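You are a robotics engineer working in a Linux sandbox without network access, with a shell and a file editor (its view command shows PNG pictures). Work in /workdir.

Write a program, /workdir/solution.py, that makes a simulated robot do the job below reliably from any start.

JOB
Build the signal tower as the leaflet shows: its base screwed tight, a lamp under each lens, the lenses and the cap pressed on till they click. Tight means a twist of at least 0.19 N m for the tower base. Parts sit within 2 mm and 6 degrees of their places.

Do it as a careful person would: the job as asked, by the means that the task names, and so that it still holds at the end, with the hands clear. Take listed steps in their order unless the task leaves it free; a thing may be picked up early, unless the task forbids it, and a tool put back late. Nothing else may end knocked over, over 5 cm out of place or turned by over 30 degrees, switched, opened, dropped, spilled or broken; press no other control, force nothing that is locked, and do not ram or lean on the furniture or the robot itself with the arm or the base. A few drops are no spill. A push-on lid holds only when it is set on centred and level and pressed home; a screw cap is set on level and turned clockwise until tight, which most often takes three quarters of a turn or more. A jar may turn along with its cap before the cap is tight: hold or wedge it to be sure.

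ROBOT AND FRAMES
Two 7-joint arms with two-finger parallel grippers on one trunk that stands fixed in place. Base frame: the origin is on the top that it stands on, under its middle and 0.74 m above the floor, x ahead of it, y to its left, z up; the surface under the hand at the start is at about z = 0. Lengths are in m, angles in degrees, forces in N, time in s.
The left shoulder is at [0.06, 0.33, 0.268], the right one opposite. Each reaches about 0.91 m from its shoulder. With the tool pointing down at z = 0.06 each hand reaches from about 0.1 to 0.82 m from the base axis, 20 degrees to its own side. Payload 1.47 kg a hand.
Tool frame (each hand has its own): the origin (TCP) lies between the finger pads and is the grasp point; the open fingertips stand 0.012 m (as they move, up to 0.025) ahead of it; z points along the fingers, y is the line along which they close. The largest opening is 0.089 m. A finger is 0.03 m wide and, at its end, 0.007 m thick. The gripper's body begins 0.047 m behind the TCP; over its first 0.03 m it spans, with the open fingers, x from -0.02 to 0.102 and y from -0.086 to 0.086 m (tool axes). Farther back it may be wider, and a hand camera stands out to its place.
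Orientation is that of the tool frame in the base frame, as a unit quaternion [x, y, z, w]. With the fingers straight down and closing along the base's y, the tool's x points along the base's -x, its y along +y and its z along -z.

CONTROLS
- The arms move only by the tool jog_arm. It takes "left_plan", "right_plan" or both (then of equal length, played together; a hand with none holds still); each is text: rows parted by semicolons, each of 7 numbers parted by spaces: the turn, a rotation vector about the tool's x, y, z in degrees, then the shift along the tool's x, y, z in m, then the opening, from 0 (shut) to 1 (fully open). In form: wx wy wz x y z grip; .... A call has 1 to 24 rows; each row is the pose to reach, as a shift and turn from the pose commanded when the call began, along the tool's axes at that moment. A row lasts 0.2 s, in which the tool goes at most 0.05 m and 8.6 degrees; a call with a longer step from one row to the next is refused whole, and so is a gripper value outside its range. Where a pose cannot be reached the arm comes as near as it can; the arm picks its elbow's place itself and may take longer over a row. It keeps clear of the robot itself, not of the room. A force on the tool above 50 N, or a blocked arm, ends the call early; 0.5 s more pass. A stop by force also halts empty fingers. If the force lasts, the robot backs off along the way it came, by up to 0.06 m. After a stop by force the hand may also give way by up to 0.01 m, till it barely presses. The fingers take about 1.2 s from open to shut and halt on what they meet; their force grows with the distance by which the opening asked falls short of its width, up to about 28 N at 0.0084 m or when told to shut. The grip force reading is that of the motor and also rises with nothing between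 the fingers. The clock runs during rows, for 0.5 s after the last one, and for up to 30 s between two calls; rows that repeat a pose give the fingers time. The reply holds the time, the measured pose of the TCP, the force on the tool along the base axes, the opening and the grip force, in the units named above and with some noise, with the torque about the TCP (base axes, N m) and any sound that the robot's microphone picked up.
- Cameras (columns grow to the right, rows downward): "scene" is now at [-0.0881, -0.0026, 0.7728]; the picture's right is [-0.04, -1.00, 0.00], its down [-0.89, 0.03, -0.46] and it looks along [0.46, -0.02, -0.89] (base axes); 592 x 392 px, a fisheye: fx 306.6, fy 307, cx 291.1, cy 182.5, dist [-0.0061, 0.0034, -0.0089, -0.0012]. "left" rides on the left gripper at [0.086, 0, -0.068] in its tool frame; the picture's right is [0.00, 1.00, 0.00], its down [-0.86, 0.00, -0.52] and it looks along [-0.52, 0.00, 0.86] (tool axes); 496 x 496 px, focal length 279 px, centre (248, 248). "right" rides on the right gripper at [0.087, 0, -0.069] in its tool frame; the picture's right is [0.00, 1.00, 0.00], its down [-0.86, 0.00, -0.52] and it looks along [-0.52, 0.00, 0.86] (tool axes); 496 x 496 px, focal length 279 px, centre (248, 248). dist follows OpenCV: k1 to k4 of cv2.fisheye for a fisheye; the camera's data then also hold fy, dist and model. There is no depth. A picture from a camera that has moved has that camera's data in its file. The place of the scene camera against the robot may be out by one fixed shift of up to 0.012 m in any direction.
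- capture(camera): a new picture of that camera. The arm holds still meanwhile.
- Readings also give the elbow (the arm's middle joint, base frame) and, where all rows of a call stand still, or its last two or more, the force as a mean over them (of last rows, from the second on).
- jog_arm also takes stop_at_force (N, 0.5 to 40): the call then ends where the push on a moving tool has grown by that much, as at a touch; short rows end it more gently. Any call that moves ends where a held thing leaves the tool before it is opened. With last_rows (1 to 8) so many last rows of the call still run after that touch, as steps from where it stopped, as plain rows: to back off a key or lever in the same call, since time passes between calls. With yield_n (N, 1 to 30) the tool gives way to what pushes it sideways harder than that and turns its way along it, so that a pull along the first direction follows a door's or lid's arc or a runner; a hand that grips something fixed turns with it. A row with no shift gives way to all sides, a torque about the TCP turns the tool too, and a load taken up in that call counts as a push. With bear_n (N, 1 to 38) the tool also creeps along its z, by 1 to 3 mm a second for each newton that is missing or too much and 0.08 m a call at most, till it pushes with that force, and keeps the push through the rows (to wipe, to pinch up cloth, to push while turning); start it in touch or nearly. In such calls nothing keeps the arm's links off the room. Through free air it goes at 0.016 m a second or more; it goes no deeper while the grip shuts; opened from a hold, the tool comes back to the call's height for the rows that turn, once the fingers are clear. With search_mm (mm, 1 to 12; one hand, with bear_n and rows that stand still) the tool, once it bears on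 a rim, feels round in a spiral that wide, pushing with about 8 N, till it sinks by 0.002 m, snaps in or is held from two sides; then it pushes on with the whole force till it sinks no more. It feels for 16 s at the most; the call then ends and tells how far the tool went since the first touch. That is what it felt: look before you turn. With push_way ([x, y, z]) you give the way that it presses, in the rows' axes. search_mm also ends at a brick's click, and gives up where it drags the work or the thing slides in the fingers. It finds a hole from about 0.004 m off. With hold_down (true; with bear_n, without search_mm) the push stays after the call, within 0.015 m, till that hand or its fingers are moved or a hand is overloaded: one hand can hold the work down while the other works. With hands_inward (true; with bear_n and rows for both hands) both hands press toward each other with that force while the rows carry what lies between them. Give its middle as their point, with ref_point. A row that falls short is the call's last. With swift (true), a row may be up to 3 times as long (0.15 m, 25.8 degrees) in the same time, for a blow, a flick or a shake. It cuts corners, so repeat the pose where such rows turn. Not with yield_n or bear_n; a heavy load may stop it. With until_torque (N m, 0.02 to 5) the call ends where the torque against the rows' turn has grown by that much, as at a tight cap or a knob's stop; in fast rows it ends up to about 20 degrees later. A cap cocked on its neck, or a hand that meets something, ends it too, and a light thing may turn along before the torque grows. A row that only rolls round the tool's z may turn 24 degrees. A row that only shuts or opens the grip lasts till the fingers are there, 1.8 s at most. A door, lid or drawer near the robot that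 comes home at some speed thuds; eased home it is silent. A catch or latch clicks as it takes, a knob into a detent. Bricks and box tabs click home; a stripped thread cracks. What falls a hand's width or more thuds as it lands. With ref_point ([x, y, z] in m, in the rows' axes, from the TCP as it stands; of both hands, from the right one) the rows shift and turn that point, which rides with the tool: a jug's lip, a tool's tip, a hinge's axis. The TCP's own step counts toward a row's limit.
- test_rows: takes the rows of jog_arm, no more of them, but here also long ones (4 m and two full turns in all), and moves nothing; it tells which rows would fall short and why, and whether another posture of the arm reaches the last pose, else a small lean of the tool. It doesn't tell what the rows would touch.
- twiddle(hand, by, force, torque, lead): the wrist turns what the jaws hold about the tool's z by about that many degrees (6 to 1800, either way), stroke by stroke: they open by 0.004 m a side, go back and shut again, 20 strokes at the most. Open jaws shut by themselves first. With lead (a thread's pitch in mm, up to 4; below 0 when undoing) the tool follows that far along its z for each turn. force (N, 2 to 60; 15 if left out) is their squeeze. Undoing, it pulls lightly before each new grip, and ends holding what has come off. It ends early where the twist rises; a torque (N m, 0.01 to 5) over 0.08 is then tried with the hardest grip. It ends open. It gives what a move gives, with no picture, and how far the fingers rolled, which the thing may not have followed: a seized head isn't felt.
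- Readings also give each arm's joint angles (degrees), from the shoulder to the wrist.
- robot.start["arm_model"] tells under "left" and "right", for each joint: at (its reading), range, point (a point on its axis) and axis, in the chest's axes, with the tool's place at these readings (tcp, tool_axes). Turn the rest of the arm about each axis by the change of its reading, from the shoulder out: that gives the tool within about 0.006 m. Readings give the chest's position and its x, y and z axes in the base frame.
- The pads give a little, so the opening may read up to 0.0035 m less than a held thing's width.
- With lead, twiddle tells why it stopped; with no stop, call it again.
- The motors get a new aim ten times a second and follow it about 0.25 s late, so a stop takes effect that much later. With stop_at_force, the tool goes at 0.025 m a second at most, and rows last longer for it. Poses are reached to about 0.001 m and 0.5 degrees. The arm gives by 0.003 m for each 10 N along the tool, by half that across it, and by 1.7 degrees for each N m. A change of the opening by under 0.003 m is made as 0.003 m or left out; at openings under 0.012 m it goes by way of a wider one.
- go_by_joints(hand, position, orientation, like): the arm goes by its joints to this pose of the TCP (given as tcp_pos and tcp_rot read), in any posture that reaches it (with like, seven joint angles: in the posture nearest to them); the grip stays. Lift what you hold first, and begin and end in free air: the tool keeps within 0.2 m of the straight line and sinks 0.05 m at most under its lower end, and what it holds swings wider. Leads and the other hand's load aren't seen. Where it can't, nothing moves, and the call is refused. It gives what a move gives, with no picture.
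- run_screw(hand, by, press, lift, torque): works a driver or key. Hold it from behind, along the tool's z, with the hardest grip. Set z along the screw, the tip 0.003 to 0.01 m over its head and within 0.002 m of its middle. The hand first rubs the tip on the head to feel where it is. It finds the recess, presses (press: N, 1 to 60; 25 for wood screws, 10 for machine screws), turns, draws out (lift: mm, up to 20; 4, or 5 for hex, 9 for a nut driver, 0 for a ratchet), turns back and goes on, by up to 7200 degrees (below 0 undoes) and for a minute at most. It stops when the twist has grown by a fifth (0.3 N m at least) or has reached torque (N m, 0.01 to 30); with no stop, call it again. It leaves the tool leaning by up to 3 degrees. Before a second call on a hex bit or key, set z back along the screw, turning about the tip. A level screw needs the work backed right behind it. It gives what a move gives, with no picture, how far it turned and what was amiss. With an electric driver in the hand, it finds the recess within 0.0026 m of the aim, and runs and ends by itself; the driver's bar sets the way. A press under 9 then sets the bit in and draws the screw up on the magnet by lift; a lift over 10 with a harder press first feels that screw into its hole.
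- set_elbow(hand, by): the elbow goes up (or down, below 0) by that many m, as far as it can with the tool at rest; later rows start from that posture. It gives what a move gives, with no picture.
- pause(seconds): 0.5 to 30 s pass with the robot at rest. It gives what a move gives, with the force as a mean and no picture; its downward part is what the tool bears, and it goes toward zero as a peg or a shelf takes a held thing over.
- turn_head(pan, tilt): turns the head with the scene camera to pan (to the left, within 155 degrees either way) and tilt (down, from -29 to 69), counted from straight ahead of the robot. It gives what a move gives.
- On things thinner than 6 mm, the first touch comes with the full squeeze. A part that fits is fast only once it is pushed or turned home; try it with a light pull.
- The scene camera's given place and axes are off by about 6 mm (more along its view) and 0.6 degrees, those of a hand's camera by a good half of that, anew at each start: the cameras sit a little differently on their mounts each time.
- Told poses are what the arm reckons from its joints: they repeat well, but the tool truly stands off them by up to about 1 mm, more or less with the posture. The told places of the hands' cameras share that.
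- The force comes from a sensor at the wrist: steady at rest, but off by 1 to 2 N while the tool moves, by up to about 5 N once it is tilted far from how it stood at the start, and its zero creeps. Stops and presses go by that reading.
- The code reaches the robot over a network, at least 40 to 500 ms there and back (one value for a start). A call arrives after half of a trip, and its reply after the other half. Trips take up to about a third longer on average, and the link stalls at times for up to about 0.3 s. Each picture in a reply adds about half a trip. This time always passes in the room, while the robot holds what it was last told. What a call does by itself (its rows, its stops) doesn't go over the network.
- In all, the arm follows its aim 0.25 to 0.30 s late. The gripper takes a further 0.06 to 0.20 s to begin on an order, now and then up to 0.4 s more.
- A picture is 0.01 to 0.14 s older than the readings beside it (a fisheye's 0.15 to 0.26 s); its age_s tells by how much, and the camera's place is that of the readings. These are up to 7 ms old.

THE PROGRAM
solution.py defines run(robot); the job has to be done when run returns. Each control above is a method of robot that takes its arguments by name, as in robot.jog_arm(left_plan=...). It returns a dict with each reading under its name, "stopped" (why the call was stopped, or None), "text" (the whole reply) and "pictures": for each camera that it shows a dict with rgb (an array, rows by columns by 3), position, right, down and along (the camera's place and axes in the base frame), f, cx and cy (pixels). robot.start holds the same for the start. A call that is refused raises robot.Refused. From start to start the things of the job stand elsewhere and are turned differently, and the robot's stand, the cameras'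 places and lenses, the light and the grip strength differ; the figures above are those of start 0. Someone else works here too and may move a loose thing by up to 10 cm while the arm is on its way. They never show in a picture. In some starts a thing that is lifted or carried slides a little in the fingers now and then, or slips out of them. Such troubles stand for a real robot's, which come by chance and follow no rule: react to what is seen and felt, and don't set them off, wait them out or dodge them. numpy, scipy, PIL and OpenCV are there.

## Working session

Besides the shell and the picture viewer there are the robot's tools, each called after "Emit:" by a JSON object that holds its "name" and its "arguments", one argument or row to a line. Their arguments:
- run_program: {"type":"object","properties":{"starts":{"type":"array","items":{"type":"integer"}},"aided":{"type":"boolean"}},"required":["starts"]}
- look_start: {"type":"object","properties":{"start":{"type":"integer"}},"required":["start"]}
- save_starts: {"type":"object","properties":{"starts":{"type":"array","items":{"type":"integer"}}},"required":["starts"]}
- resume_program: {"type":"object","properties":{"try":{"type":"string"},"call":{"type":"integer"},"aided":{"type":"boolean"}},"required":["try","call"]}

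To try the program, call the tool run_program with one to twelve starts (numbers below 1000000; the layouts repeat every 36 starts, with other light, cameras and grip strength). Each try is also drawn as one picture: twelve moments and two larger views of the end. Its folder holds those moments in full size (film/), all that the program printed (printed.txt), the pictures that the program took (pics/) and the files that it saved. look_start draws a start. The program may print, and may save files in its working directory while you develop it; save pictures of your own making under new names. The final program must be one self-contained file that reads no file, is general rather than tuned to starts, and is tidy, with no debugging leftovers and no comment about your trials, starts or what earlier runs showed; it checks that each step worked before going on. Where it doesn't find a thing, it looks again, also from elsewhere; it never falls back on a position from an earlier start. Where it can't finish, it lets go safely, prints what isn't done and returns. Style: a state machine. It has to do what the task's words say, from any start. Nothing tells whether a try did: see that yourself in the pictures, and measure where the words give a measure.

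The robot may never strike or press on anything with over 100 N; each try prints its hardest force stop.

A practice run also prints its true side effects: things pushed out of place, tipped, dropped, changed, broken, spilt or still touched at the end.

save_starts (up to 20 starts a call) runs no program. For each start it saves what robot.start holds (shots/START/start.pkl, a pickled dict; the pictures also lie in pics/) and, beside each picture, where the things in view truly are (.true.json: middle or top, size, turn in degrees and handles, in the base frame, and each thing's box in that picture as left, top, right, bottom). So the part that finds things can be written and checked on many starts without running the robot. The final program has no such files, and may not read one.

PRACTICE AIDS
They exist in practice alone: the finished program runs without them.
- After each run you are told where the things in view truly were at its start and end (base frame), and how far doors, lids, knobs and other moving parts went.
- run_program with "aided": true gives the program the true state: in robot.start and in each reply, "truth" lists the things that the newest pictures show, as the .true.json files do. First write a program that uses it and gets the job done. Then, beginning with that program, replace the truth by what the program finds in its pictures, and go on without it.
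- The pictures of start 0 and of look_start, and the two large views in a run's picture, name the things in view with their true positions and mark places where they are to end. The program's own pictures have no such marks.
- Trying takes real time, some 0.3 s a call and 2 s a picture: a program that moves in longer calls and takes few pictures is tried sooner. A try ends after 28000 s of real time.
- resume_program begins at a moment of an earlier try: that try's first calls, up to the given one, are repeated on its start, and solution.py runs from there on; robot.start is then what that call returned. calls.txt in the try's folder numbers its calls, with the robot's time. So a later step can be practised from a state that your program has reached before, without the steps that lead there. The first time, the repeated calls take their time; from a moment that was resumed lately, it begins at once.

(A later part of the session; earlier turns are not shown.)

```bash
cd /workdir && cat src/job.py
```

```text
# ---------------------------------------------------------------------------- the job

SURVEY_PLACES = ((0.26, 0.38), (0.42, 0.34), (0.42, 0.13), (0.25, 0.12))
SEARCH_PLACES = SURVEY_PLACES + ((0.34, 0.0), (0.14, 0.15), (0.36, 0.52), (0.54, 0.44), (0.18, 0.54),
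                                 (0.02, 0.16), (0.0, 0.52))
SIGHT_DISTANCES = (0.13, 0.16, 0.20, 0.25, 0.30)
FINGER_ROOM = 0.016
TIGHT_TORQUE, SEAT_FORCE, CLICK_FORCES, MEND_FORCE = 0.30, 8.0, (22.0, 28.0, 34.0), 21.0
ATTEMPTS_A_PART = 20


class GivingUp(Exception):
    """A part has been tried often enough."""


class State(Enum):
    PREPARE = auto()
    SURVEY = auto()
    CALIBRATE = auto()
    CHOOSE = auto()
    SEARCH = auto()
    APPROACH = auto()
    GRIP = auto()
    TURN_OVER = auto()
    PUT_DOWN = auto()
    CARRY = auto()
    SEAT = auto()
    SCREW = auto()
    PRESS = auto()
    INSPECT = auto()
    MEND = auto()
    RECOVER = auto()
    FINISH = auto()
    END = auto()


def sighting(pose, target, distance):
    """The pose, shifted so that its camera sees the target from this far, along the fingers."""
    return pose.with_point([0.086 - 0.09 * distance, 0, distance - 0.068], target)


def grasp_pose(part, turn, lean, ground):
    """Where the tool stands to take the part."""
    if part.lying:      # so near its top that the fingers clear the table once it is stood up
        point = part.at(max(part.shape.height / 2, 0.022))
    else:
        point = part.top - (part.shape.grip_depth - 0.008) * UP
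    reach = tip_reach(2 * part.shape.radius)
    pose = Pose(point, turn, lean).with_point([0, 0, reach - 0.008], point)
    lowest = pose.to_base([[x, 0, reach] for x in (-0.015, 0.015)])[:, 2].min()
    return pose.shifted(max(ground + 0.002 - lowest, 0) * UP)


def places_round(likely):
    """Where to look for a thing: where it is likely to be, then ever farther from there."""
    places = [np.array([x, y * sign, 0]) for x, y in SEARCH_PLACES for sign in (1, -1)]
    return [likely * [1, 1, 0]] + sorted(places, key=lambda place: apart(place, likely))


class Guess:
    """Where round its measured place a hole may lie, given the spots that were tried in vain."""

    def __init__(self, play):
        span = np.arange(-0.005, 0.0051, 0.0002)
        self.offsets = np.dstack(np.meshgrid(span, span, [0.0]))
        self.play = play
        distance = np.linalg.norm(self.offsets, axis=2)
        self.odds = np.exp(-0.5 * (distance / 0.0008) ** 2) + 0.03 * np.exp(-0.5 * (distance / 0.002) ** 2)

    def best(self):
        odds = ndimage.gaussian_filter(self.odds, 0.5 * self.play / 0.0002, mode="constant")
        return self.offsets[np.unravel_index(odds.argmax(), odds.shape)]

    def rule_out(self, offset):
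        distance = np.linalg.norm(self.offsets[..., :2] - offset[:2], axis=2)
        self.odds *= 1 - 0.97 * np.exp(-(distance / self.play) ** 6)


class Job:
    """The state machine; each state is a method that returns the next state."""

    def __init__(self, robot):
        readings = dict(robot.start)
        self.hands = [Hand(side, robot, readings) for side in ("left", "right")]
        self.hand = self.hands[0]
        self.room = Room()
        self.ready = False          # whether the table is surveyed and the cameras are calibrated
        self.part = None            # the part in work
        self.grasp = None           # the pose in which it is taken
        self.seating = None         # how the tool is turned to put it on the tower
        self.fastened = False
        self.attempts = 0
        self.failed_turns = []      # turns of the tool at which the part wasn't seen or taken well
        self.clicks = 0             # how many had been heard when the part was taken
        self.search_places = []
        self.suspects = [LEAFLET[:count] for count in 2 * (3, 5, 7, 9)]     # the tower up to each lens
        self.trouble = None         # what went wrong last
        self.failed_in = None       # and in which state

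    def run(self):
        state = State.PREPARE
        while state is not State.END:
            try:
                state = self.step(state)
            except Trouble as trouble:
                self.trouble, self.failed_in = str(trouble), state
                state = State.END if state is State.FINISH else State.RECOVER
            except GivingUp:
                state = State.FINISH
        left = LEAFLET[len(self.room.tower):]
        if left:
            print(f"Not done: {', '.join(left)} ({self.trouble or 'it was tried again and again'}).")
        elif self.unlatched() > 0:
            print("Not done: all parts are on the tower, but not all of them were heard to click.")
        else:
            print("The tower is built.")

    def step(self, state):
        return getattr(self, state.name.lower())()

    # ------------------------------------------------------------------------ helpers

    @property
    def wanted(self):
        return LEAFLET[len(self.room.tower)]

    def count_attempt(self):
        self.attempts += 1
        if self.attempts > ATTEMPTS_A_PART:
            raise GivingUp

    def heard(self, sound):
        return sum(hand.heard.count(sound) for hand in self.hands)

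    def unlatched(self):
        """How many of the lenses and the cap on the tower are loose, going by what was heard."""
        pressed = [kind for kind in self.room.tower if kind not in ("base", "lamp")]
        return len(pressed) - self.heard("snap") + self.heard("pop")

    def travel(self, goal):
        self.hand.travel(goal, Clearance(self.room.heights()))

    def use(self, hand):
        """Takes this hand for the next moves, with the other one out of the way."""
        if hand is not self.hand:
            self.travel(self.hand.parking)
            self.hand = hand

    def hand_on_side(self, point):
        return self.hands[0 if point[1] > 0 else 1]

    def best_pose(self, poses, points, clearance):
        return min(poses, key=lambda pose: self.hand.strain(pose) + clearance.cost(pose.to_base(points)))

    def overlook(self, target):
        """A view of the table round the target from high up."""
        poses = [Pose(target, turn, -8).with_point([0.01, 0, 0.31], target) for turn in range(-180, 180, 15)]
        self.travel(self.best_pose(poses, self.hand.points(), Clearance(self.room.heights())))
        return self.hand.look()

    def seek_foot(self, likely):
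        for place in places_round(likely):
            self.use(self.hand if abs(place[1]) < 0.2 else self.hand_on_side(place))
            view = self.overlook(place)
            self.room.note(view)
            if find_foot(view):
                return
        raise Trouble("the foot wasn't found")

    def plan_grasp(self, part):
        """The hand, the grasp and the viewpoint before it that keep clearest of things and limits."""
        width = 2 * part.shape.radius
        points = hand_points(width, width + FINGER_ROOM)
        around, everything = Clearance(self.room.heights(without=part)), Clearance(self.room.heights())
        ground = self.room.ground(part.centre)
        if part.upright:
            options = [(turn, lean, 0.4 * lean) for turn in range(-180, 180, 10) for lean in (0, 10, 18, 25)]
        elif part.lying:
            along = azimuth(part.axis)
            options = [(along, 30, 0), (along + 180, 0, 60), (along, 0, 60)]
        else:
            options = [(turn, 30, 0) for turn in range(-180, 180, 10)]
        plans = []
        for hand in self.hands:
            crossing = np.clip(-60 * hand.sign * part.centre[1], 0, None) + (hand is not self.hand)
            for turn, lean, extra in options:
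                grasp = grasp_pose(part, turn, lean, ground)
                cost = (crossing + extra + hand.strain(grasp) + around.cost(grasp.to_base(points))
                        + sum(12 for failed in self.failed_turns if abs(wrap(2 * (turn - failed))) < 50))
                for distance in SIGHT_DISTANCES:
                    sight = sighting(grasp if part.upright else replace(grasp, lean=0), part.top, distance)
                    plans.append((cost + 25 * distance + 0.7 * hand.strain(sight)
                                  + everything.cost(sight.to_base(points)), hand, grasp, sight))
        return min(plans, key=lambda plan: plan[0])[1:]

    def gauge(self, view=None):
        """Allows for how far the held part has slid down in the fingers; a lamp is too small to tell."""
        hand = self.hand
        part = hand.pose.carries(hand.load)
        if part.kind != "lamp":
            slide = find_slide(view or hand.look(), part)
            hand.load = hand.pose.holds(part.moved(part.centre - slide * UP))

    def let_go(self):
        """Opens the fingers and lifts them off the part."""
        hand, load = self.hand, self.hand.load
        hand.set_opening(2 * load.shape.radius + FINGER_ROOM)
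        hand.load = None
        lowest = hand.pose.to_base(hand.points())[:, 2].min()
        hand.rise(hand.pose.carries(load).top[2] + 0.012 - lowest)

    def free_hand(self):
        """Opens the fingers, after lowering what they still hold on to whatever is below."""
        hand = self.hand
        hand.ease()
        if hand.has_load():
            hand.feel(0.02, pace=0.003)
        hand.load = None
        hand.set_opening(min(hand.gap + FINGER_ROOM, FULL_GAP))

    def over_tower(self, top, gap):
        """An upright pose with the fingertips at this height on the tower's axis."""
        point = self.room.foot.centre + (top + tip_reach(gap)) * UP
        turn = self.hand.pose.turn
        poses = [Pose(point, turn + change) for change in range(-180, 180, 15)]
        clearance, points = Clearance(self.room.heights(tower=False)), hand_points(gap)
        return min(poses, key=lambda pose: self.hand.strain(pose) + clearance.cost(pose.to_base(points))
                   + abs(pose.turn - turn) / 15)

    # ------------------------------------------------------------------------ states

    def prepare(self):
        for hand in sorted(self.hands, key=lambda hand: -abs(hand.pose.point[1])):
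            hand.reset_posture()
        return State.SURVEY

    def survey(self):
        views = []
        for hand in self.hands:
            self.use(hand)
            views += [self.overlook(np.array([x, y * hand.sign, 0])) for x, y in SURVEY_PLACES]
        self.room.chart(views)
        for view in views:
            self.room.note(view)
        if not self.room.foot:
            self.seek_foot(np.mean([view.origin for view in views], axis=0))
        return State.CALIBRATE

    def calibrate(self):
        for hand in self.hands[::-1]:
            self.use(hand)
            for _ in range(3):
                views = []
                for change, distance, ahead in ((0, 0.24, 0.02), (-75, 0.18, 0.04), (0, 0.17, 0.05), (75, 0.20, 0.02)):
                    target = self.room.foot.centre + BOLT_TOP * UP
                    turn = hand.outward(Pose(target, 0)) + change
                    pose = Pose(target, turn).with_point([ahead, 0, distance - 0.068], target)
                    self.travel(pose)
                    views.append(hand.look())
                    self.room.foot = find_foot(views[-1]) or self.room.foot
                result = calibrate(views)
                if result:
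                    break
            else:
                raise Trouble("the views of the foot don't agree")
            hand.mount, self.room.foot = result
        self.ready = True
        return State.CHOOSE

    def choose(self):
        if len(self.room.tower) == len(LEAFLET):
            return State.MEND if self.unlatched() > 0 and self.suspects else State.FINISH
        socket = self.wanted not in ("lamp", "cap")
        parts = [part for part in self.room.parts if part.kind == self.wanted or (socket and part.kind == "lens")]
        if not parts:
            return State.SEARCH
        self.count_attempt()
        self.part = min(parts, key=lambda part: (part.kind != self.wanted, not part.upright,
                                                 apart(part.centre, self.room.foot.centre)))
        return State.APPROACH

    def search(self):
        if not self.search_places:
            self.trouble = f"no {self.wanted} was found"
            return State.FINISH
        target = self.search_places.pop(0)
        self.use(self.hand_on_side(target))
        self.room.note(self.overlook(target))
        return State.CHOOSE

    def approach(self):
        """Looks at the part from above and again from just over it, with the fingers ready."""
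        self.search_places = places_round(self.part.centre)
        hand, _, sight = self.plan_grasp(self.part)
        self.use(hand)
        hand.opening = 2 * self.part.shape.radius + FINGER_ROOM
        self.travel(sight)
        above = hand.look()
        self.room.forget(self.part)
        seen = [part for part in self.room.note(above) if part.family == self.part.family
                and apart(part.centre, self.part.centre) < 0.02]
        if not seen or seen[0].upright != self.part.upright or seen[0].axis @ self.part.axis < 0.85:
            return State.CHOOSE
        part = seen[0]
        best_hand, grasp, _ = self.plan_grasp(part)
        if best_hand is not hand:
            return State.CHOOSE
        lowest = grasp.to_base(hand.points())[:, 2].min()
        over = grasp.shifted((part.top[2] + 0.012 - lowest) * UP)
        hand.travel(over, Clearance(self.room.heights(without=part)))
        if part.upright:
            close = hand.look()
            found = triangulate(above, close, part, 0.012)
            if not found:
                self.failed_turns.append(grasp.turn)
                self.trouble = f"the {part.kind} couldn't be measured"
                return State.CHOOSE
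            part.centre = found.centre
            if part.family == "socket":
                part.identify(see_wall(close, part, []))
            if part.kind != self.wanted:
                return State.CHOOSE
            grasp = grasp_pose(part, grasp.turn, grasp.lean, part.at(0)[2])
        self.part, self.grasp = part, grasp
        return State.GRIP

    def grip(self):
        hand, part, grasp = self.hand, self.part, self.grasp
        hand.opening = 2 * part.shape.radius + FINGER_ROOM
        self.failed_turns.append(grasp.turn)
        hand.move(grasp.at_height(hand.aim.point[2]))
        if hand.feel(grasp.point[2], 5, 0.003) and hand.pose.point[2] > grasp.point[2] + 0.004:
            raise Trouble(f"the fingers met something over the {part.kind}")
        hand.set_opening(0.0)
        hand.load = hand.pose.holds(part)
        hand.load.centre[1] = 0
        self.room.forget(part)
        if not hand.has_load():
            raise Trouble(f"the fingers missed the {part.kind}, or caught something with it")
        hand.rise(0.02)
        self.fastened, self.failed_turns, self.clicks = False, [], self.heard("snap")
        return State.CARRY if part.upright else State.TURN_OVER

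    def turn_over(self):
        """Sets a fallen part down a quarter turn nearer to upright, or lying so that it can be."""
        self.set_down(self.grasp.lean - 90 if self.grasp.lean else 0)
        return State.CHOOSE

    def put_down(self):
        self.hand.ease()
        self.hand.rise(0.035)
        self.set_down(self.grasp.lean)
        return State.INSPECT

    def set_down(self, lean):
        """Sets the held part on a free place, where it can be taken well again, with the tool at this lean."""
        hand, load = self.hand, self.hand.load
        heights = self.room.heights()
        clearance = Clearance(heights)
        taken = (heights > 0) | (self.room.sorts != WOOD)
        space = cv2.distanceTransform(np.uint8(~taken), cv2.DIST_L2, 3) * CELL
        here = hand.unwound(hand.pose)
        plans = []
        for place in self.room.places[::12, ::12].reshape(-1, 3):
            room = lookup(space, place) - load.shape.radius
            if room < 0.015 or not 0.24 < apart(place, hand.shoulder) < 0.55 or place[0] < 0.12:
                continue
            for turn in range(-180, 180, 20):
                pose = Pose(place, turn, lean)
                pose = pose.with_point(load.centre, place + (pose.carries(load).half_height + 0.001) * UP)
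                part = pose.carries(load)
                poses = [pose] + [grasp_pose(part, azimuth(part.axis), 30, 0)] * bool(part.lying)
                plans.append((sum(map(hand.strain, poses)) + 20 * apart(place, here.point) + 200 * max(0.05 - room, 0)
                              + abs(hand.unwound(pose).turn - here.turn) / 60, poses))
        points = hand_points(hand.gap, hand.gap + FINGER_ROOM)
        plans = sorted(plans, key=lambda plan: plan[0])[:1000]
        pose = min(plans, key=lambda plan: plan[0] + sum(clearance.cost(p.to_base(points)) for p in plan[1]))[1][0]
        hand.travel(pose.shifted(0.018 * UP), clearance)
        hand.feel(pose.point[2] - 0.012, pace=0.0015)
        part = hand.pose.carries(load)
        self.let_go()
        self.room.parts.append(part.moved(part.centre, part.axis * [1, 1, 0] if part.lying else part.axis.round()))

    def carry(self):
        """Brings the part beside the tower's top and finds where it has to go."""
        hand, room = self.hand, self.room
        for _ in range(3):
            goal = room.on_tower(room.tower + [self.wanted])
            target = room.foot.centre + room.tower_top() * UP
            around, everything = Clearance(room.heights(tower=False)), Clearance(room.heights())
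            points = hand_points(hand.gap, hand.gap + FINGER_ROOM)
            plans = []
            for turn in range(-180, 180, 10):
                seat = Pose(target, turn, self.grasp.lean).with_point(hand.load.centre, goal.centre)
                cost = hand.strain(seat) + around.cost(seat.to_base(points)) + abs(wrap(turn - hand.pose.turn)) / 60
                for distance in SIGHT_DISTANCES[:3]:
                    sight = (sighting(seat, target, distance) if room.tower
                             else seat.with_point([0.06, 0, distance - 0.01], target))
                    plans.append((cost + 25 * distance + 0.7 * hand.strain(sight)
                                  + everything.cost(sight.to_base(hand.points())), seat, sight))
            _, seat, sight = min(plans, key=lambda plan: plan[0])
            hand.travel(sight, everything)
            view = hand.look()
            foot = find_foot(view)
            if room.tower:
                top = spot(view, room.on_tower(room.tower), 0.02)
                axis = top and top.centre * [1, 1, 0]
            else:
                axis = foot and foot.centre
            if axis is not None and apart(axis, target) < 0.02:
                room.foot = Foot(axis, (foot or room.foot).turn)
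                self.seating = seat
                self.gauge(view)
                return State.SEAT
            room.foot = foot or find_foot(self.overlook(room.foot.centre)) or room.foot
        raise Trouble("the tower's top doesn't look as it should")

    def seat(self):
        """Lowers the part over its place, and tries round about where it meets a rim.

        A lens or the cap is let go just short of its catch, so that the grip can't lever the tower.
        """
        hand, kind = self.hand, self.wanted
        goal = self.room.on_tower(self.room.tower + [kind])
        rest = goal.centre + (BASE_LOOSE - BASE_SEAT if kind == "base" else 0) * UP
        rim = SOCKET_DEPTH if kind == "lamp" else SPIGOT
        floor = -0.006 if kind in ("base", "lamp") else 0.0036

        def holding_at(offset):
            return self.seating.with_point(hand.load.centre, rest + offset)

        def offset_now():
            return hand.pose.carries(hand.load).centre - rest

        hand.move(holding_at(max(self.room.tower_top() + 0.012 - goal.at(0)[2], offset_now()[2]) * UP))
        guess = Guess(0.0015)
        for _ in range(10):
            hand.move(holding_at(guess.best() + (rim + 0.009) * UP))
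            self.gauge()
            hand.push(holding_at(floor * UP).point[2], SEAT_FORCE)
            if not hand.has_load():
                raise Trouble(f"the {kind} slipped out")
            if offset_now()[2] > 0.8 * rim:
                self.gauge()
            if offset_now()[2] <= 0.8 * rim or self.heard("snap") > self.clicks:
                self.let_go()
                self.fastened = kind == "lamp"
                return {"base": State.SCREW, "lamp": State.INSPECT}.get(kind, State.PRESS)
            guess.rule_out(offset_now())
            hand.rise(rim + 0.009 - offset_now()[2])
        raise Trouble(f"the {kind} doesn't go on")

    def screw(self):
        """Runs the base down its thread, then tightens it while bearing down on the foot."""
        hand, shape = self.hand, SHAPES["base"]
        width = 2 * shape.radius
        pose = self.over_tower(BASE_LOOSE + shape.height - 0.031, width)
        hand.opening = width + FINGER_ROOM
        hand.move(pose.at_height(max(hand.aim.point[2], pose.point[2] + 0.045)))
        if hand.feel(pose.point[2], 5, 0.003):
            raise Trouble("the fingers met something over the base")
        for _ in range(3):
            if hand.drive("twiddle", by=1320, force=25, torque=0.15, lead=1000 * THREAD_PITCH):
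                break
            hand.move(pose.at_height(hand.pose.point[2]))
        pose = hand.unwound(pose.shifted((BASE_SEAT - BASE_LOOSE) * UP))
        for _ in range(6):
            hand.move(pose)
            hand.set_opening(0.0)
            slack = hand.reading("wrist_torque")[2]
            stopped = hand.jog(line(pose, replace(pose, turn=pose.turn - 59), turn=3),
                               bear_n=12, until_torque=TIGHT_TORQUE)
            hand.aim = hand.pose
            twist = hand.reading("wrist_torque")[2] - slack
            hand.set_opening(width + FINGER_ROOM)
            if stopped and abs(twist) > 0.22:
                self.fastened = True
                hand.reset_posture()
                return State.INSPECT
        raise Trouble("the base doesn't come tight")

    def press(self):
        """Presses on the part's top with the shut fingers till it clicks."""
        hand = self.hand
        pose = self.over_tower(self.room.on_tower(self.room.tower + [self.wanted]).top[2], 0.0)
        hand.move(pose.at_height(max(hand.aim.point[2], pose.point[2] + 0.022)))
        hand.set_opening(0.0)
        for force in CLICK_FORCES:
            hand.move(pose.shifted(0.009 * UP))
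            hand.push(pose.point[2] - 0.005, force, slow=0.0085)
            hand.rise(0.009)
            if self.heard("snap") > self.clicks:
                break
        self.fastened = True
        return State.INSPECT

    def inspect(self):
        """Looks at the tower's top from above and from aslant, and goes on from what stands there."""
        hand, room = self.hand, self.room
        stages = [LEAFLET[:count] for count in range(len(room.tower) + 1, 0, -1)]
        goal = room.on_tower(stages[0])
        pose = self.over_tower(goal.top[2] + 0.045, FULL_GAP)
        hand.opening = 0.075
        views = []
        for sight in (pose, sighting(pose, goal.top, 0.13)):
            self.travel(sight)
            views.append(hand.look())
        for stage in stages:
            goal = room.on_tower(stage)
            found = triangulate(*views, goal, 0.015)
            if found:
                break
        else:
            was = room.foot.centre
            self.seek_foot(was)
            if apart(was, room.foot.centre) > 0.005:
                return State.INSPECT
            if room.tower:
                raise Trouble("the tower's top doesn't look as it should")
            return State.CHOOSE
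        if len(stage) <= len(room.tower):
            room.tower = list(stage)
            return State.CHOOSE
        centred, high = apart(found.centre, goal.centre) < 0.003, found.centre[2] - goal.centre[2]
        if centred and high < 0.003 and (self.fastened or goal.kind == "lamp"):
            room.tower.append(goal.kind)
            self.attempts, self.fastened, self.trouble = 0, False, None
            return State.CHOOSE
        self.count_attempt()
        if centred and goal.kind == "base" and high < BASE_LOOSE - BASE_SEAT + 0.003:
            return State.SCREW
        if centred and high < 0.003:
            return State.PRESS
        self.part, self.grasp = found, grasp_pose(found, pose.turn, 0, 0)
        self.travel(pose)
        return State.GRIP

    def mend(self):
        """Takes a lens that may have come loose from the side, and presses it on again."""
        lens = self.room.on_tower(self.suspects.pop(0))
        width = 2 * lens.shape.radius
        clearance, points = Clearance(self.room.heights(tower=False)), hand_points(width, width + FINGER_ROOM)
        plans = []
        for hand in self.hands:
            for turn in range(-180, 180, 10):
                grasp = Pose(lens.centre, turn, -80).with_point([0, 0, 0.012], lens.centre - 0.002 * UP)
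                ready = grasp.shifted(-0.06 * grasp.axes[:, 2])
                cost = sum(hand.strain(pose) + clearance.cost(pose.to_base(points)) for pose in (grasp, ready))
                plans.append((cost, hand, grasp, ready))
        _, hand, grasp, ready = min(plans, key=lambda plan: plan[0])
        self.use(hand)
        hand.opening = width + FINGER_ROOM
        self.travel(ready)
        hand.move(grasp)
        hand.set_opening(0.0)
        hand.push(grasp.point[2] - 0.006, MEND_FORCE, slow=0.006)
        hand.set_opening(width + FINGER_ROOM)
        hand.move(ready)
        return State.CHOOSE

    def recover(self):
        """Gets the hand free after a trouble."""
        hand = self.hand
        if hand.has_load() and self.failed_in is not State.PUT_DOWN:
            return State.PUT_DOWN
        self.count_attempt()
        if hand.load is not None:
            self.search_places = places_round(hand.pose.point)
        self.free_hand()
        hand.reset_posture()
        return State.INSPECT if self.ready else State.PREPARE

    def finish(self):
        self.free_hand()
        self.travel(self.hand.parking)
        return State.END


def run(robot):
    Job(robot).run()
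```

```bash
cd /workdir && cat src/motion.py src/room.py
```

```text
# ---------------------------------------------------------------------------- the hands

FULL_GAP, SHOULDER_HEIGHT, WRIST_LENGTH = 0.0888, 0.268, 0.247
NEAREST_WRIST, FARTHEST_WRIST, WIDEST_TURN = 0.212, 0.60, 130
ROW_SHIFT, ROW_TURN, ROWS_A_CALL = 0.03, 8.0, 24
SIDE_GIVE, PUSH_STEP = 0.00035, 0.0012       # m for each N from the side; m down
PARK_POSTURE = [35, -40, -20, 135, -12, 80, 20]


class Trouble(Exception):
    """A move or a check went wrong; the message says what."""


@dataclass(frozen=True, eq=False)
class Pose:
    """A pose of the tool: its camera lies toward the azimuth turn, and it leans to that side."""
    point: np.ndarray
    turn: float
    lean: float = 0.0
    roll: float = 0.0

    @property
    def axes(self):
        return Rotation.from_euler("ZYX", [self.turn, self.lean, self.roll + 180], degrees=True).as_matrix()

    @property
    def wrist(self):
        return self.to_base([0, 0, -WRIST_LENGTH])

    def to_base(self, local):
        return self.point + np.asarray(local) @ self.axes.T

    def shifted(self, shift):
        return replace(self, point=self.point + shift)

    def at_height(self, z):
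        return replace(self, point=np.r_[self.point[:2], z])

    def toward(self, other, share):
        return Pose(*(a + share * (b - a) for a, b in zip(astuple(self), astuple(other))))

    def wound_like(self, turn):
        """The same pose, with its turn counted within half a turn of this one."""
        return replace(self, turn=turn + wrap(self.turn - turn))

    def with_point(self, local, point):
        """This pose, shifted so that a point of the tool's frame comes to the given point."""
        return self.shifted(point - self.to_base(local))

    def holds(self, part):
        """The part in the tool's frame."""
        return part.moved((part.centre - self.point) @ self.axes, part.axis @ self.axes)

    def carries(self, load):
        """A part given in the tool's frame, in the base frame."""
        return load.moved(self.to_base(load.centre), self.axes @ load.axis)


def line(start, end, shift=ROW_SHIFT, turn=ROW_TURN):
    """Evenly spaced poses after start, up to end."""
    swing = np.linalg.norm(np.subtract(astuple(end)[1:], astuple(start)[1:]))
    count = int(max(np.linalg.norm(end.point - start.point) / shift, swing / turn)) + 1
    return [start.toward(end, share) for share in np.arange(1, count + 1) / count]


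def tip_reach(gap):
    """How far the fingertips stand ahead of the TCP at this opening."""
    return float(np.interp(gap, [0, 0.018, 0.036, 0.05, 0.0707, 0.0888],
                           [0.0245, 0.0254, 0.0245, 0.0231, 0.0186, 0.012]))


def hand_points(*gaps):
    """Points on the hand's surface in the tool's frame, with the fingers at each of these openings."""
    finger = ((0, 0), (0.007, 0), (0.010, 0.010), (0.013, 0.020), (0.018, 0.040), (0.030, 0.048), (0.045, 0.056))
    points = [(x, side * (gap / 2 + out), tip_reach(gap) - back) for gap in gaps for side in (1, -1)
              for x in np.linspace(-0.015, 0.015, 5) for out, back in finger]
    points += [(x, y, -0.047) for x in np.linspace(-0.02, 0.104, 7) for y in np.linspace(-0.045, 0.045, 5)]
    wrist = [circle(np.array([0, 0, z]), 0.05, count=12) for z in np.arange(-0.08, -0.31, -0.04)]
    return np.vstack([points] + wrist)


class Hand:
    """One arm with its gripper and camera."""

    def __init__(self, side, robot, readings):
        self.side, self.robot, self.readings = side, robot, readings
        self.shoulder = PEDESTALS[side] + SHOULDER_HEIGHT * UP
        self.sign = np.sign(self.shoulder[1])
        self.parking = Pose(np.array([0.30, 0.40 * self.sign, 0.34]), 0.0)
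        self.mount = np.zeros(6)
        self.opening = FULL_GAP
        self.load = None            # the held part, in the tool's frame
        self.aim = self.pose        # the commanded pose, from which rows count
        self.heard = ""

    def reading(self, name):
        return np.array(self.readings[f"{self.side}_{name}"], float)

    @property
    def gap(self):
        return float(self.reading("finger_gap"))

    @property
    def pose(self):
        turn, lean, roll = Rotation.from_quat(self.reading("tcp_rot")).as_euler("ZYX", degrees=True)
        return Pose(self.reading("tcp_pos"), turn, lean, wrap(roll - 180))

    def call(self, control, **arguments):
        try:
            reply = getattr(self.robot, control)(**arguments)
        except self.robot.Refused as refusal:
            raise Trouble(f"{control} was refused: {refusal}") from refusal
        self.readings.update(reply)
        self.heard += reply["text"].partition("heard:")[2].partition("\n")[0]
        return reply

    def look(self):
        picture = self.call("capture", camera=self.side)["pictures"][self.side]
        return View(picture, self.mount, self.gap, holding=self.load is not None)

    def drive(self, control, **arguments):
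        """Runs a control that picks its own way."""
        stopped = self.call(control, hand=self.side, **arguments)["stopped"]
        self.aim = self.pose
        return stopped

    def jog(self, poses, **options):
        """Goes through these poses; returns why it was stopped, or None."""
        for first in range(0, len(poses), ROWS_A_CALL):
            part, axes = poses[first:first + ROWS_A_CALL], self.aim.axes
            rows = [np.r_[Rotation.from_matrix(axes.T @ pose.axes).as_rotvec(degrees=True),
                          (pose.point - self.aim.point) @ axes, self.opening / FULL_GAP] for pose in part]
            plan = ";".join(" ".join(f"{value:.6f}" for value in row) for row in rows)
            stopped = self.call("jog_arm", **{f"{self.side}_plan": plan}, **options)["stopped"]
            self.aim = self.pose if stopped else part[-1]
            if stopped:
                return stopped
        return None

    def way_to(self, pose, shift=ROW_SHIFT):
        return line(self.unwound(self.aim), self.unwound(pose), shift)

    def follow(self, poses):
        """Goes through these poses in free air and checks that it has arrived."""
        goal = poses[-1]
        for _ in range(3):
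            stopped = self.jog(poses + [goal] * 2)
            if stopped:
                raise Trouble(f"the {self.side} arm was stopped: {stopped.partition(';')[0]}")
            here = self.pose.wound_like(goal.turn)
            if max(np.linalg.norm(here.point - goal.point), np.linalg.norm(here.wrist - goal.wrist) / 2) < 0.0018:
                self.aim = goal.toward(here, 0.25)
                return
            self.aim = here
            poses = self.way_to(goal)
        raise Trouble(f"the {self.side} arm fell short")

    def move(self, pose):
        self.follow(self.way_to(pose))

    def rise(self, height):
        self.move(self.aim.shifted(height * UP))

    def feel(self, z, force=3.0, pace=0.0008):
        """Goes gently down to this height; tells whether it met something on the way."""
        goal = self.aim.at_height(z)
        if not self.jog(self.way_to(goal, pace), stop_at_force=force):
            return False
        self.aim = goal.at_height(self.pose.point[2])
        return True

    def push(self, z, force, slow=0.0):
        """Pushes down with this force, to this height at most, and eases off again.

        From the first touch, or from slow above that height, it goes step by step and gives way to
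        the side, so a chamfer can guide it and the tower isn't levered.
        """
        zero = self.reading("ft_force")
        self.feel(z + slow)
        for _ in range(40):
            felt = self.reading("ft_force") - zero
            if felt[2] > force or self.pose.point[2] < z + 0.001:
                break
            if self.jog([self.aim.shifted(np.r_[SIDE_GIVE * felt[:2], -PUSH_STEP])] * 3):
                break
        self.ease()

    def ease(self):
        """Takes the load off the arm by commanding the place where the tool really is."""
        goal = replace(self.aim, point=self.pose.point)
        self.jog(self.way_to(goal, 0.002) + [goal] * 2)

    def set_opening(self, opening):
        self.opening = opening
        self.jog([self.aim])

    def has_load(self):
        """Whether the fingers stand as wide as the part that they should hold."""
        return self.load is not None and -0.004 < self.gap - 2 * self.load.shape.radius < 0.0012

    def points(self):
        """Points on the hand and on what it holds, in the tool's frame."""
        points = hand_points(self.gap)
        return points if self.load is None else np.vstack([points, self.load.outline()])

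    def outward(self, pose):
        """The turn at which the wrist's last joint is in the middle of its range."""
        return azimuth(pose.wrist - self.shoulder)

    def unwound(self, pose):
        return pose.wound_like(self.outward(pose))

    def strain(self, pose):
        """A cost that grows as the pose nears the limits of the arm."""
        reach = np.linalg.norm(pose.wrist - self.shoulder)
        turn = abs(wrap(pose.turn - self.outward(pose)))
        straight_wrist = max(-pose.lean - 15, 0) * max(np.cos(np.radians(turn)) + 0.45, 0)
        return ((turn / 70) ** 2 + 10 * max(turn - WIDEST_TURN, 0) + straight_wrist
                + 4000 * max(NEAREST_WRIST - reach, 0) + 4000 * max(reach - FARTHEST_WRIST, 0))

    def travel(self, goal, clearance):
        """Goes to the goal, up and over whatever stands in the way, no higher than needed."""
        start, goal = self.unwound(self.aim), self.unwound(goal)
        way = [start] + line(start, goal, ROW_SHIFT / 2, ROW_TURN / 2)
        points = self.points()
        needed = []
        for pose in way:
            clear = clearance.depth(pose.to_base(points), 0.016) + 0.015
            room = np.sqrt(max(NEAREST_WRIST ** 2 - apart(pose.wrist, self.shoulder) ** 2, 0))
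            folded = room + SHOULDER_HEIGHT - pose.wrist[2] if room else 0
            needed.append(pose.point[2] + max(clear, folded, 0))
        needed = ndimage.maximum_filter1d(np.minimum(needed, 0.42), 3)
        heights = np.minimum(np.maximum.accumulate(needed), np.maximum.accumulate(needed[::-1])[::-1])
        corners = [pose.at_height(z) for pose, z in zip(way, heights)]
        corners = [start] + corners[:-1:2] + [corners[-1], goal]
        self.follow([pose for a, b in zip(corners, corners[1:]) for pose in line(a, b, 1.5 * ROW_SHIFT, 8.4)])

    def reset_posture(self):
        """Goes to the parking place by its joints, which also brings the elbow up and out."""
        x, y, _ = self.aim.point
        self.jog(self.way_to(replace(self.aim, point=np.array([min(x, 0.38), y, 0.36]))))
        self.drive("go_by_joints", position=self.parking.point.tolist(), like=PARK_POSTURE,
                   orientation=Rotation.from_matrix(self.parking.axes).as_quat().tolist())


# ---------------------------------------------------------------------------- the room

CELL, MAP_CORNER, MAP_SIZE = 0.002, np.array([-0.12, -0.72]), (720, 420)
LEAFLET_WIDTH, LEAFLET_DEPTH, LEAFLET_HEIGHT = 0.42, 0.193, 0.265
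CLUTTER_HEIGHT = 0.12
MARGINS = {0.003: 100.0, 0.008: 20.0, 0.016: 6.0, 0.028: 2.0}       # what it costs to come this near


def cells(points):
    """The map's column and row under each point."""
    return (np.asarray(points)[..., :2] - MAP_CORNER) / CELL


def lookup(grid, points):
    columns, rows = np.moveaxis(np.round(cells(points)).astype(int), -1, 0)
    return grid[rows.clip(0, MAP_SIZE[0] - 1), columns.clip(0, MAP_SIZE[1] - 1)]


def footprint(points):
    mask = np.zeros(MAP_SIZE, np.uint8)
    fill_hull(mask, cells(points), 1)
    return mask > 0


class Room:
    """What is known of the table: the foot, the tower on it, the loose parts and all else."""

    def __init__(self):
        self.foot = None
        self.tower = []
        self.parts = []
        rows, columns = np.indices(MAP_SIZE)
        self.places = np.dstack([columns * CELL + MAP_CORNER[0], rows * CELL + MAP_CORNER[1], 0 * rows])
        self.sorts = np.full(MAP_SIZE, UNSEEN, np.uint8)
        self.leaflet = None
        self.yellow = np.zeros(MAP_SIZE, np.uint8)
        self.slant = np.full(MAP_SIZE, 1.2)         # how far from straight down each cell was seen
        self.trays = np.zeros(MAP_SIZE, np.float32)
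        self.fixed_heights = np.zeros(MAP_SIZE, np.float32)

    def on_tower(self, kinds):
        """The last of these parts, where it sits once all of them are built on the foot."""
        socket = BASE_SEAT + SPIGOT
        for kind in kinds:
            height = SHAPES.get(kind, SHAPES["lens"]).height
            bottom = socket - (SOCKET_DEPTH if kind == "lamp" else SPIGOT)
            if kind != "lamp":
                socket = bottom + height
        return Part(kinds[-1], self.foot.centre + (bottom + height / 2) * UP)

    def tower_top(self):
        return self.on_tower(self.tower).top[2] if self.tower else STUD_TOP

    def ground(self, point):
        """The height of what a part at this place stands on."""
        if self.foot and lookup(footprint(self.foot.plate()), point):
            return PLATE_TOP
        return TRAY_FLOOR if lookup(self.trays, point) else 0.0

    def fixtures(self):
        """The outlines of the things that aren't loose parts."""
        outlines = [column((0, 0), TRUNK_RADIUS, 0.25)]
        outlines += [column(pedestal, PEDESTAL_RADIUS, 0.25) for pedestal in PEDESTALS.values()]
        if self.foot:
            outlines.append(column(self.foot.centre, 0.028 if self.tower else 0.012, self.tower_top()))
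        if self.leaflet is not None:
            outlines.append(self.leaflet)
        return outlines

    def chart(self, views):
        """Enters the leaflet and other big things that these views show."""
        places = self.places.reshape(-1, 3)
        for view in views:
            shown = view.shows(places) & (np.linalg.norm(places - view.origin, axis=1) < 1.6 * view.origin[2])
            sorts = np.where(shown, view.sample(view.sorts, places), UNSEEN).reshape(MAP_SIZE)
            news = (self.sorts == UNSEEN) | np.isin(sorts, (WOOD, YELLOW))
            self.sorts[news] = sorts[news]
        self.fixed_heights[:] = 0
        self.chart_leaflet()
        odd = ~np.isin(self.sorts, (WOOD, YELLOW, UNSEEN)) & (self.fixed_heights == 0)
        odd &= ~np.isin(self.sorts, (DARK, GREY)) & (self.places[..., 0] > 0.15)
        odd = cv2.morphologyEx(np.uint8(odd), cv2.MORPH_CLOSE, disc(0.006 / CELL))
        self.fixed_heights[cv2.morphologyEx(odd, cv2.MORPH_OPEN, disc(0.035 / CELL)) > 0] = CLUTTER_HEIGHT
        self.fixed_heights[footprint(column((0, 0), TRUNK_RADIUS, 0))] = 0.8
        for pedestal in PEDESTALS.values():
            self.fixed_heights[footprint(column(pedestal, PEDESTAL_RADIUS, 0))] = 0.35

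    def chart_trays(self, view):
        """Enters the trays' floors and rims, going by the steepest view of each cell."""
        places = (self.places + TRAY_RIM / 2 * UP).reshape(-1, 3)
        slant = np.hypot(*(places - view.origin).T[:2]).reshape(MAP_SIZE) / view.origin[2]
        doubtful = (view.sorts == WOOD) & (view.paleness < 0.48)        # sheen or shadow
        sorts = view.sample(np.where(doubtful, UNSEEN, view.sorts), places).reshape(MAP_SIZE)
        news = (np.isin(sorts, (WOOD, YELLOW)) & view.shows(places).reshape(MAP_SIZE)
                & (slant < np.maximum(self.slant, 0.45)))
        self.yellow[news], self.slant[news] = sorts[news] == YELLOW, slant[news]
        yellow = cv2.morphologyEx(self.yellow, cv2.MORPH_OPEN, disc(1))
        trays = np.zeros(MAP_SIZE, np.uint8)
        for contour in cv2.findContours(yellow, cv2.RETR_EXTERNAL, cv2.CHAIN_APPROX_SIMPLE)[0]:
            if cv2.contourArea(contour) * CELL ** 2 > 0.008:
                middle, sides, angle = cv2.minAreaRect(contour)
                sides = [min(TRAY_SIDES, key=lambda known: abs(known - side * CELL)) / CELL for side in sides]
                fill_hull(trays, cv2.boxPoints((middle, sides, angle)), 1)
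        self.trays = np.float32(np.where(cv2.erode(trays, disc(0.008 / CELL)), TRAY_FLOOR, TRAY_RIM * trays))

    def chart_leaflet(self):
        """The leaflet leans back from a long white edge ahead of the robot."""
        width, band = int(LEAFLET_WIDTH / CELL), 10
        whiteness = np.float32(self.sorts == WHITE) - np.isin(self.sorts, (WOOD, YELLOW))
        pattern = np.float32(np.hstack([-np.ones((width, band)), np.ones((width, band))]))
        _, score, _, (col, row) = cv2.minMaxLoc(cv2.matchTemplate(whiteness, pattern, cv2.TM_CCORR))
        if score < 0.2 * pattern.size:
            return
        corner = self.places[row, col + band] - [0.004, 0.012, 0]
        self.leaflet = corner + np.array([[t * LEAFLET_DEPTH, y, t * top] for t in np.linspace(0, 1, 8)
                                          for y in np.linspace(0, LEAFLET_WIDTH + 0.024, 12)
                                          for top in (0, LEAFLET_HEIGHT)])
        under = footprint(self.leaflet)
        rise = (self.places[..., 0] - corner[0]) * LEAFLET_HEIGHT / LEAFLET_DEPTH
        self.fixed_heights[under] = np.maximum(rise[under], 0.015)

    def note(self, view):
        """Takes in what a view shows of the trays, the foot and the loose parts; returns the parts seen."""
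        self.chart_trays(view)
        self.foot = find_foot(view) or self.foot
        seen = [part for part in find_parts(view, self.fixtures(), self.foot)
                if part.upright or not any(old.upright and part.overlaps(old) for old in self.parts)]
        kept = []
        for old in self.parts:
            same = [part for part in seen if part.overlaps(old)]
            if same and same[0].family == old.family == "socket":
                same[0].identify(same[0].wall + old.wall)
            face = rings(old.top if old.upright else old.centre, 0.3 * old.shape.radius, 0.7 * old.shape.radius)
            gone = view.shows(face).all() and view.share((WOOD, YELLOW), face) > 0.9
            if not same and not gone:
                kept.append(old)
        for part in seen:
            top = self.ground(part.centre) + 2 * part.half_height
            part.centre = view.locate(view.project(part.top), top) - part.half_height * UP
        self.parts = kept + seen
        return seen

    def forget(self, part):
        self.parts = [other for other in self.parts if apart(other.centre, part.centre) > part.shape.radius]

    def heights(self, without=None, tower=True):
        """The height of what stands on each cell of the map."""
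        heights = np.maximum(self.fixed_heights, self.trays)
        things = [(part.outline(), part.top[2] + 0.003) for part in self.parts if part is not without]
        if self.foot:
            things.append((self.foot.plate(), BOLT_TOP + 0.002))
            things.append((column(self.foot.centre, 0.033, 0), BASE_SEAT))
            if tower:
                things.append((column(self.foot.centre, 0.026, 0), self.tower_top()))
        for outline, top in things:
            under = footprint(outline)
            heights[under] = np.maximum(heights[under], top)
        if without:
            under = footprint(without.outline())
            heights[under] = np.minimum(heights[under], self.ground(without.centre))
        return heights


class Clearance:
    """Tells how near points come to the things on a map of heights."""

    def __init__(self, heights):
        self.widened = {margin: cv2.dilate(heights, disc(margin / CELL)) for margin in MARGINS}

    def depth(self, points, margin):
        """How far the points would have to rise to keep this distance from all things."""
        return float((lookup(self.widened[margin], points) - points[:, 2]).max())

    def cost(self, points):
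        depths = {margin: max(self.depth(points, margin), 0.0) for margin in MARGINS}
        return (sum(MARGINS[margin] * min(depth / 0.004, 1.0) for margin, depth in depths.items())
                + 2000 * depths[min(MARGINS)])
```

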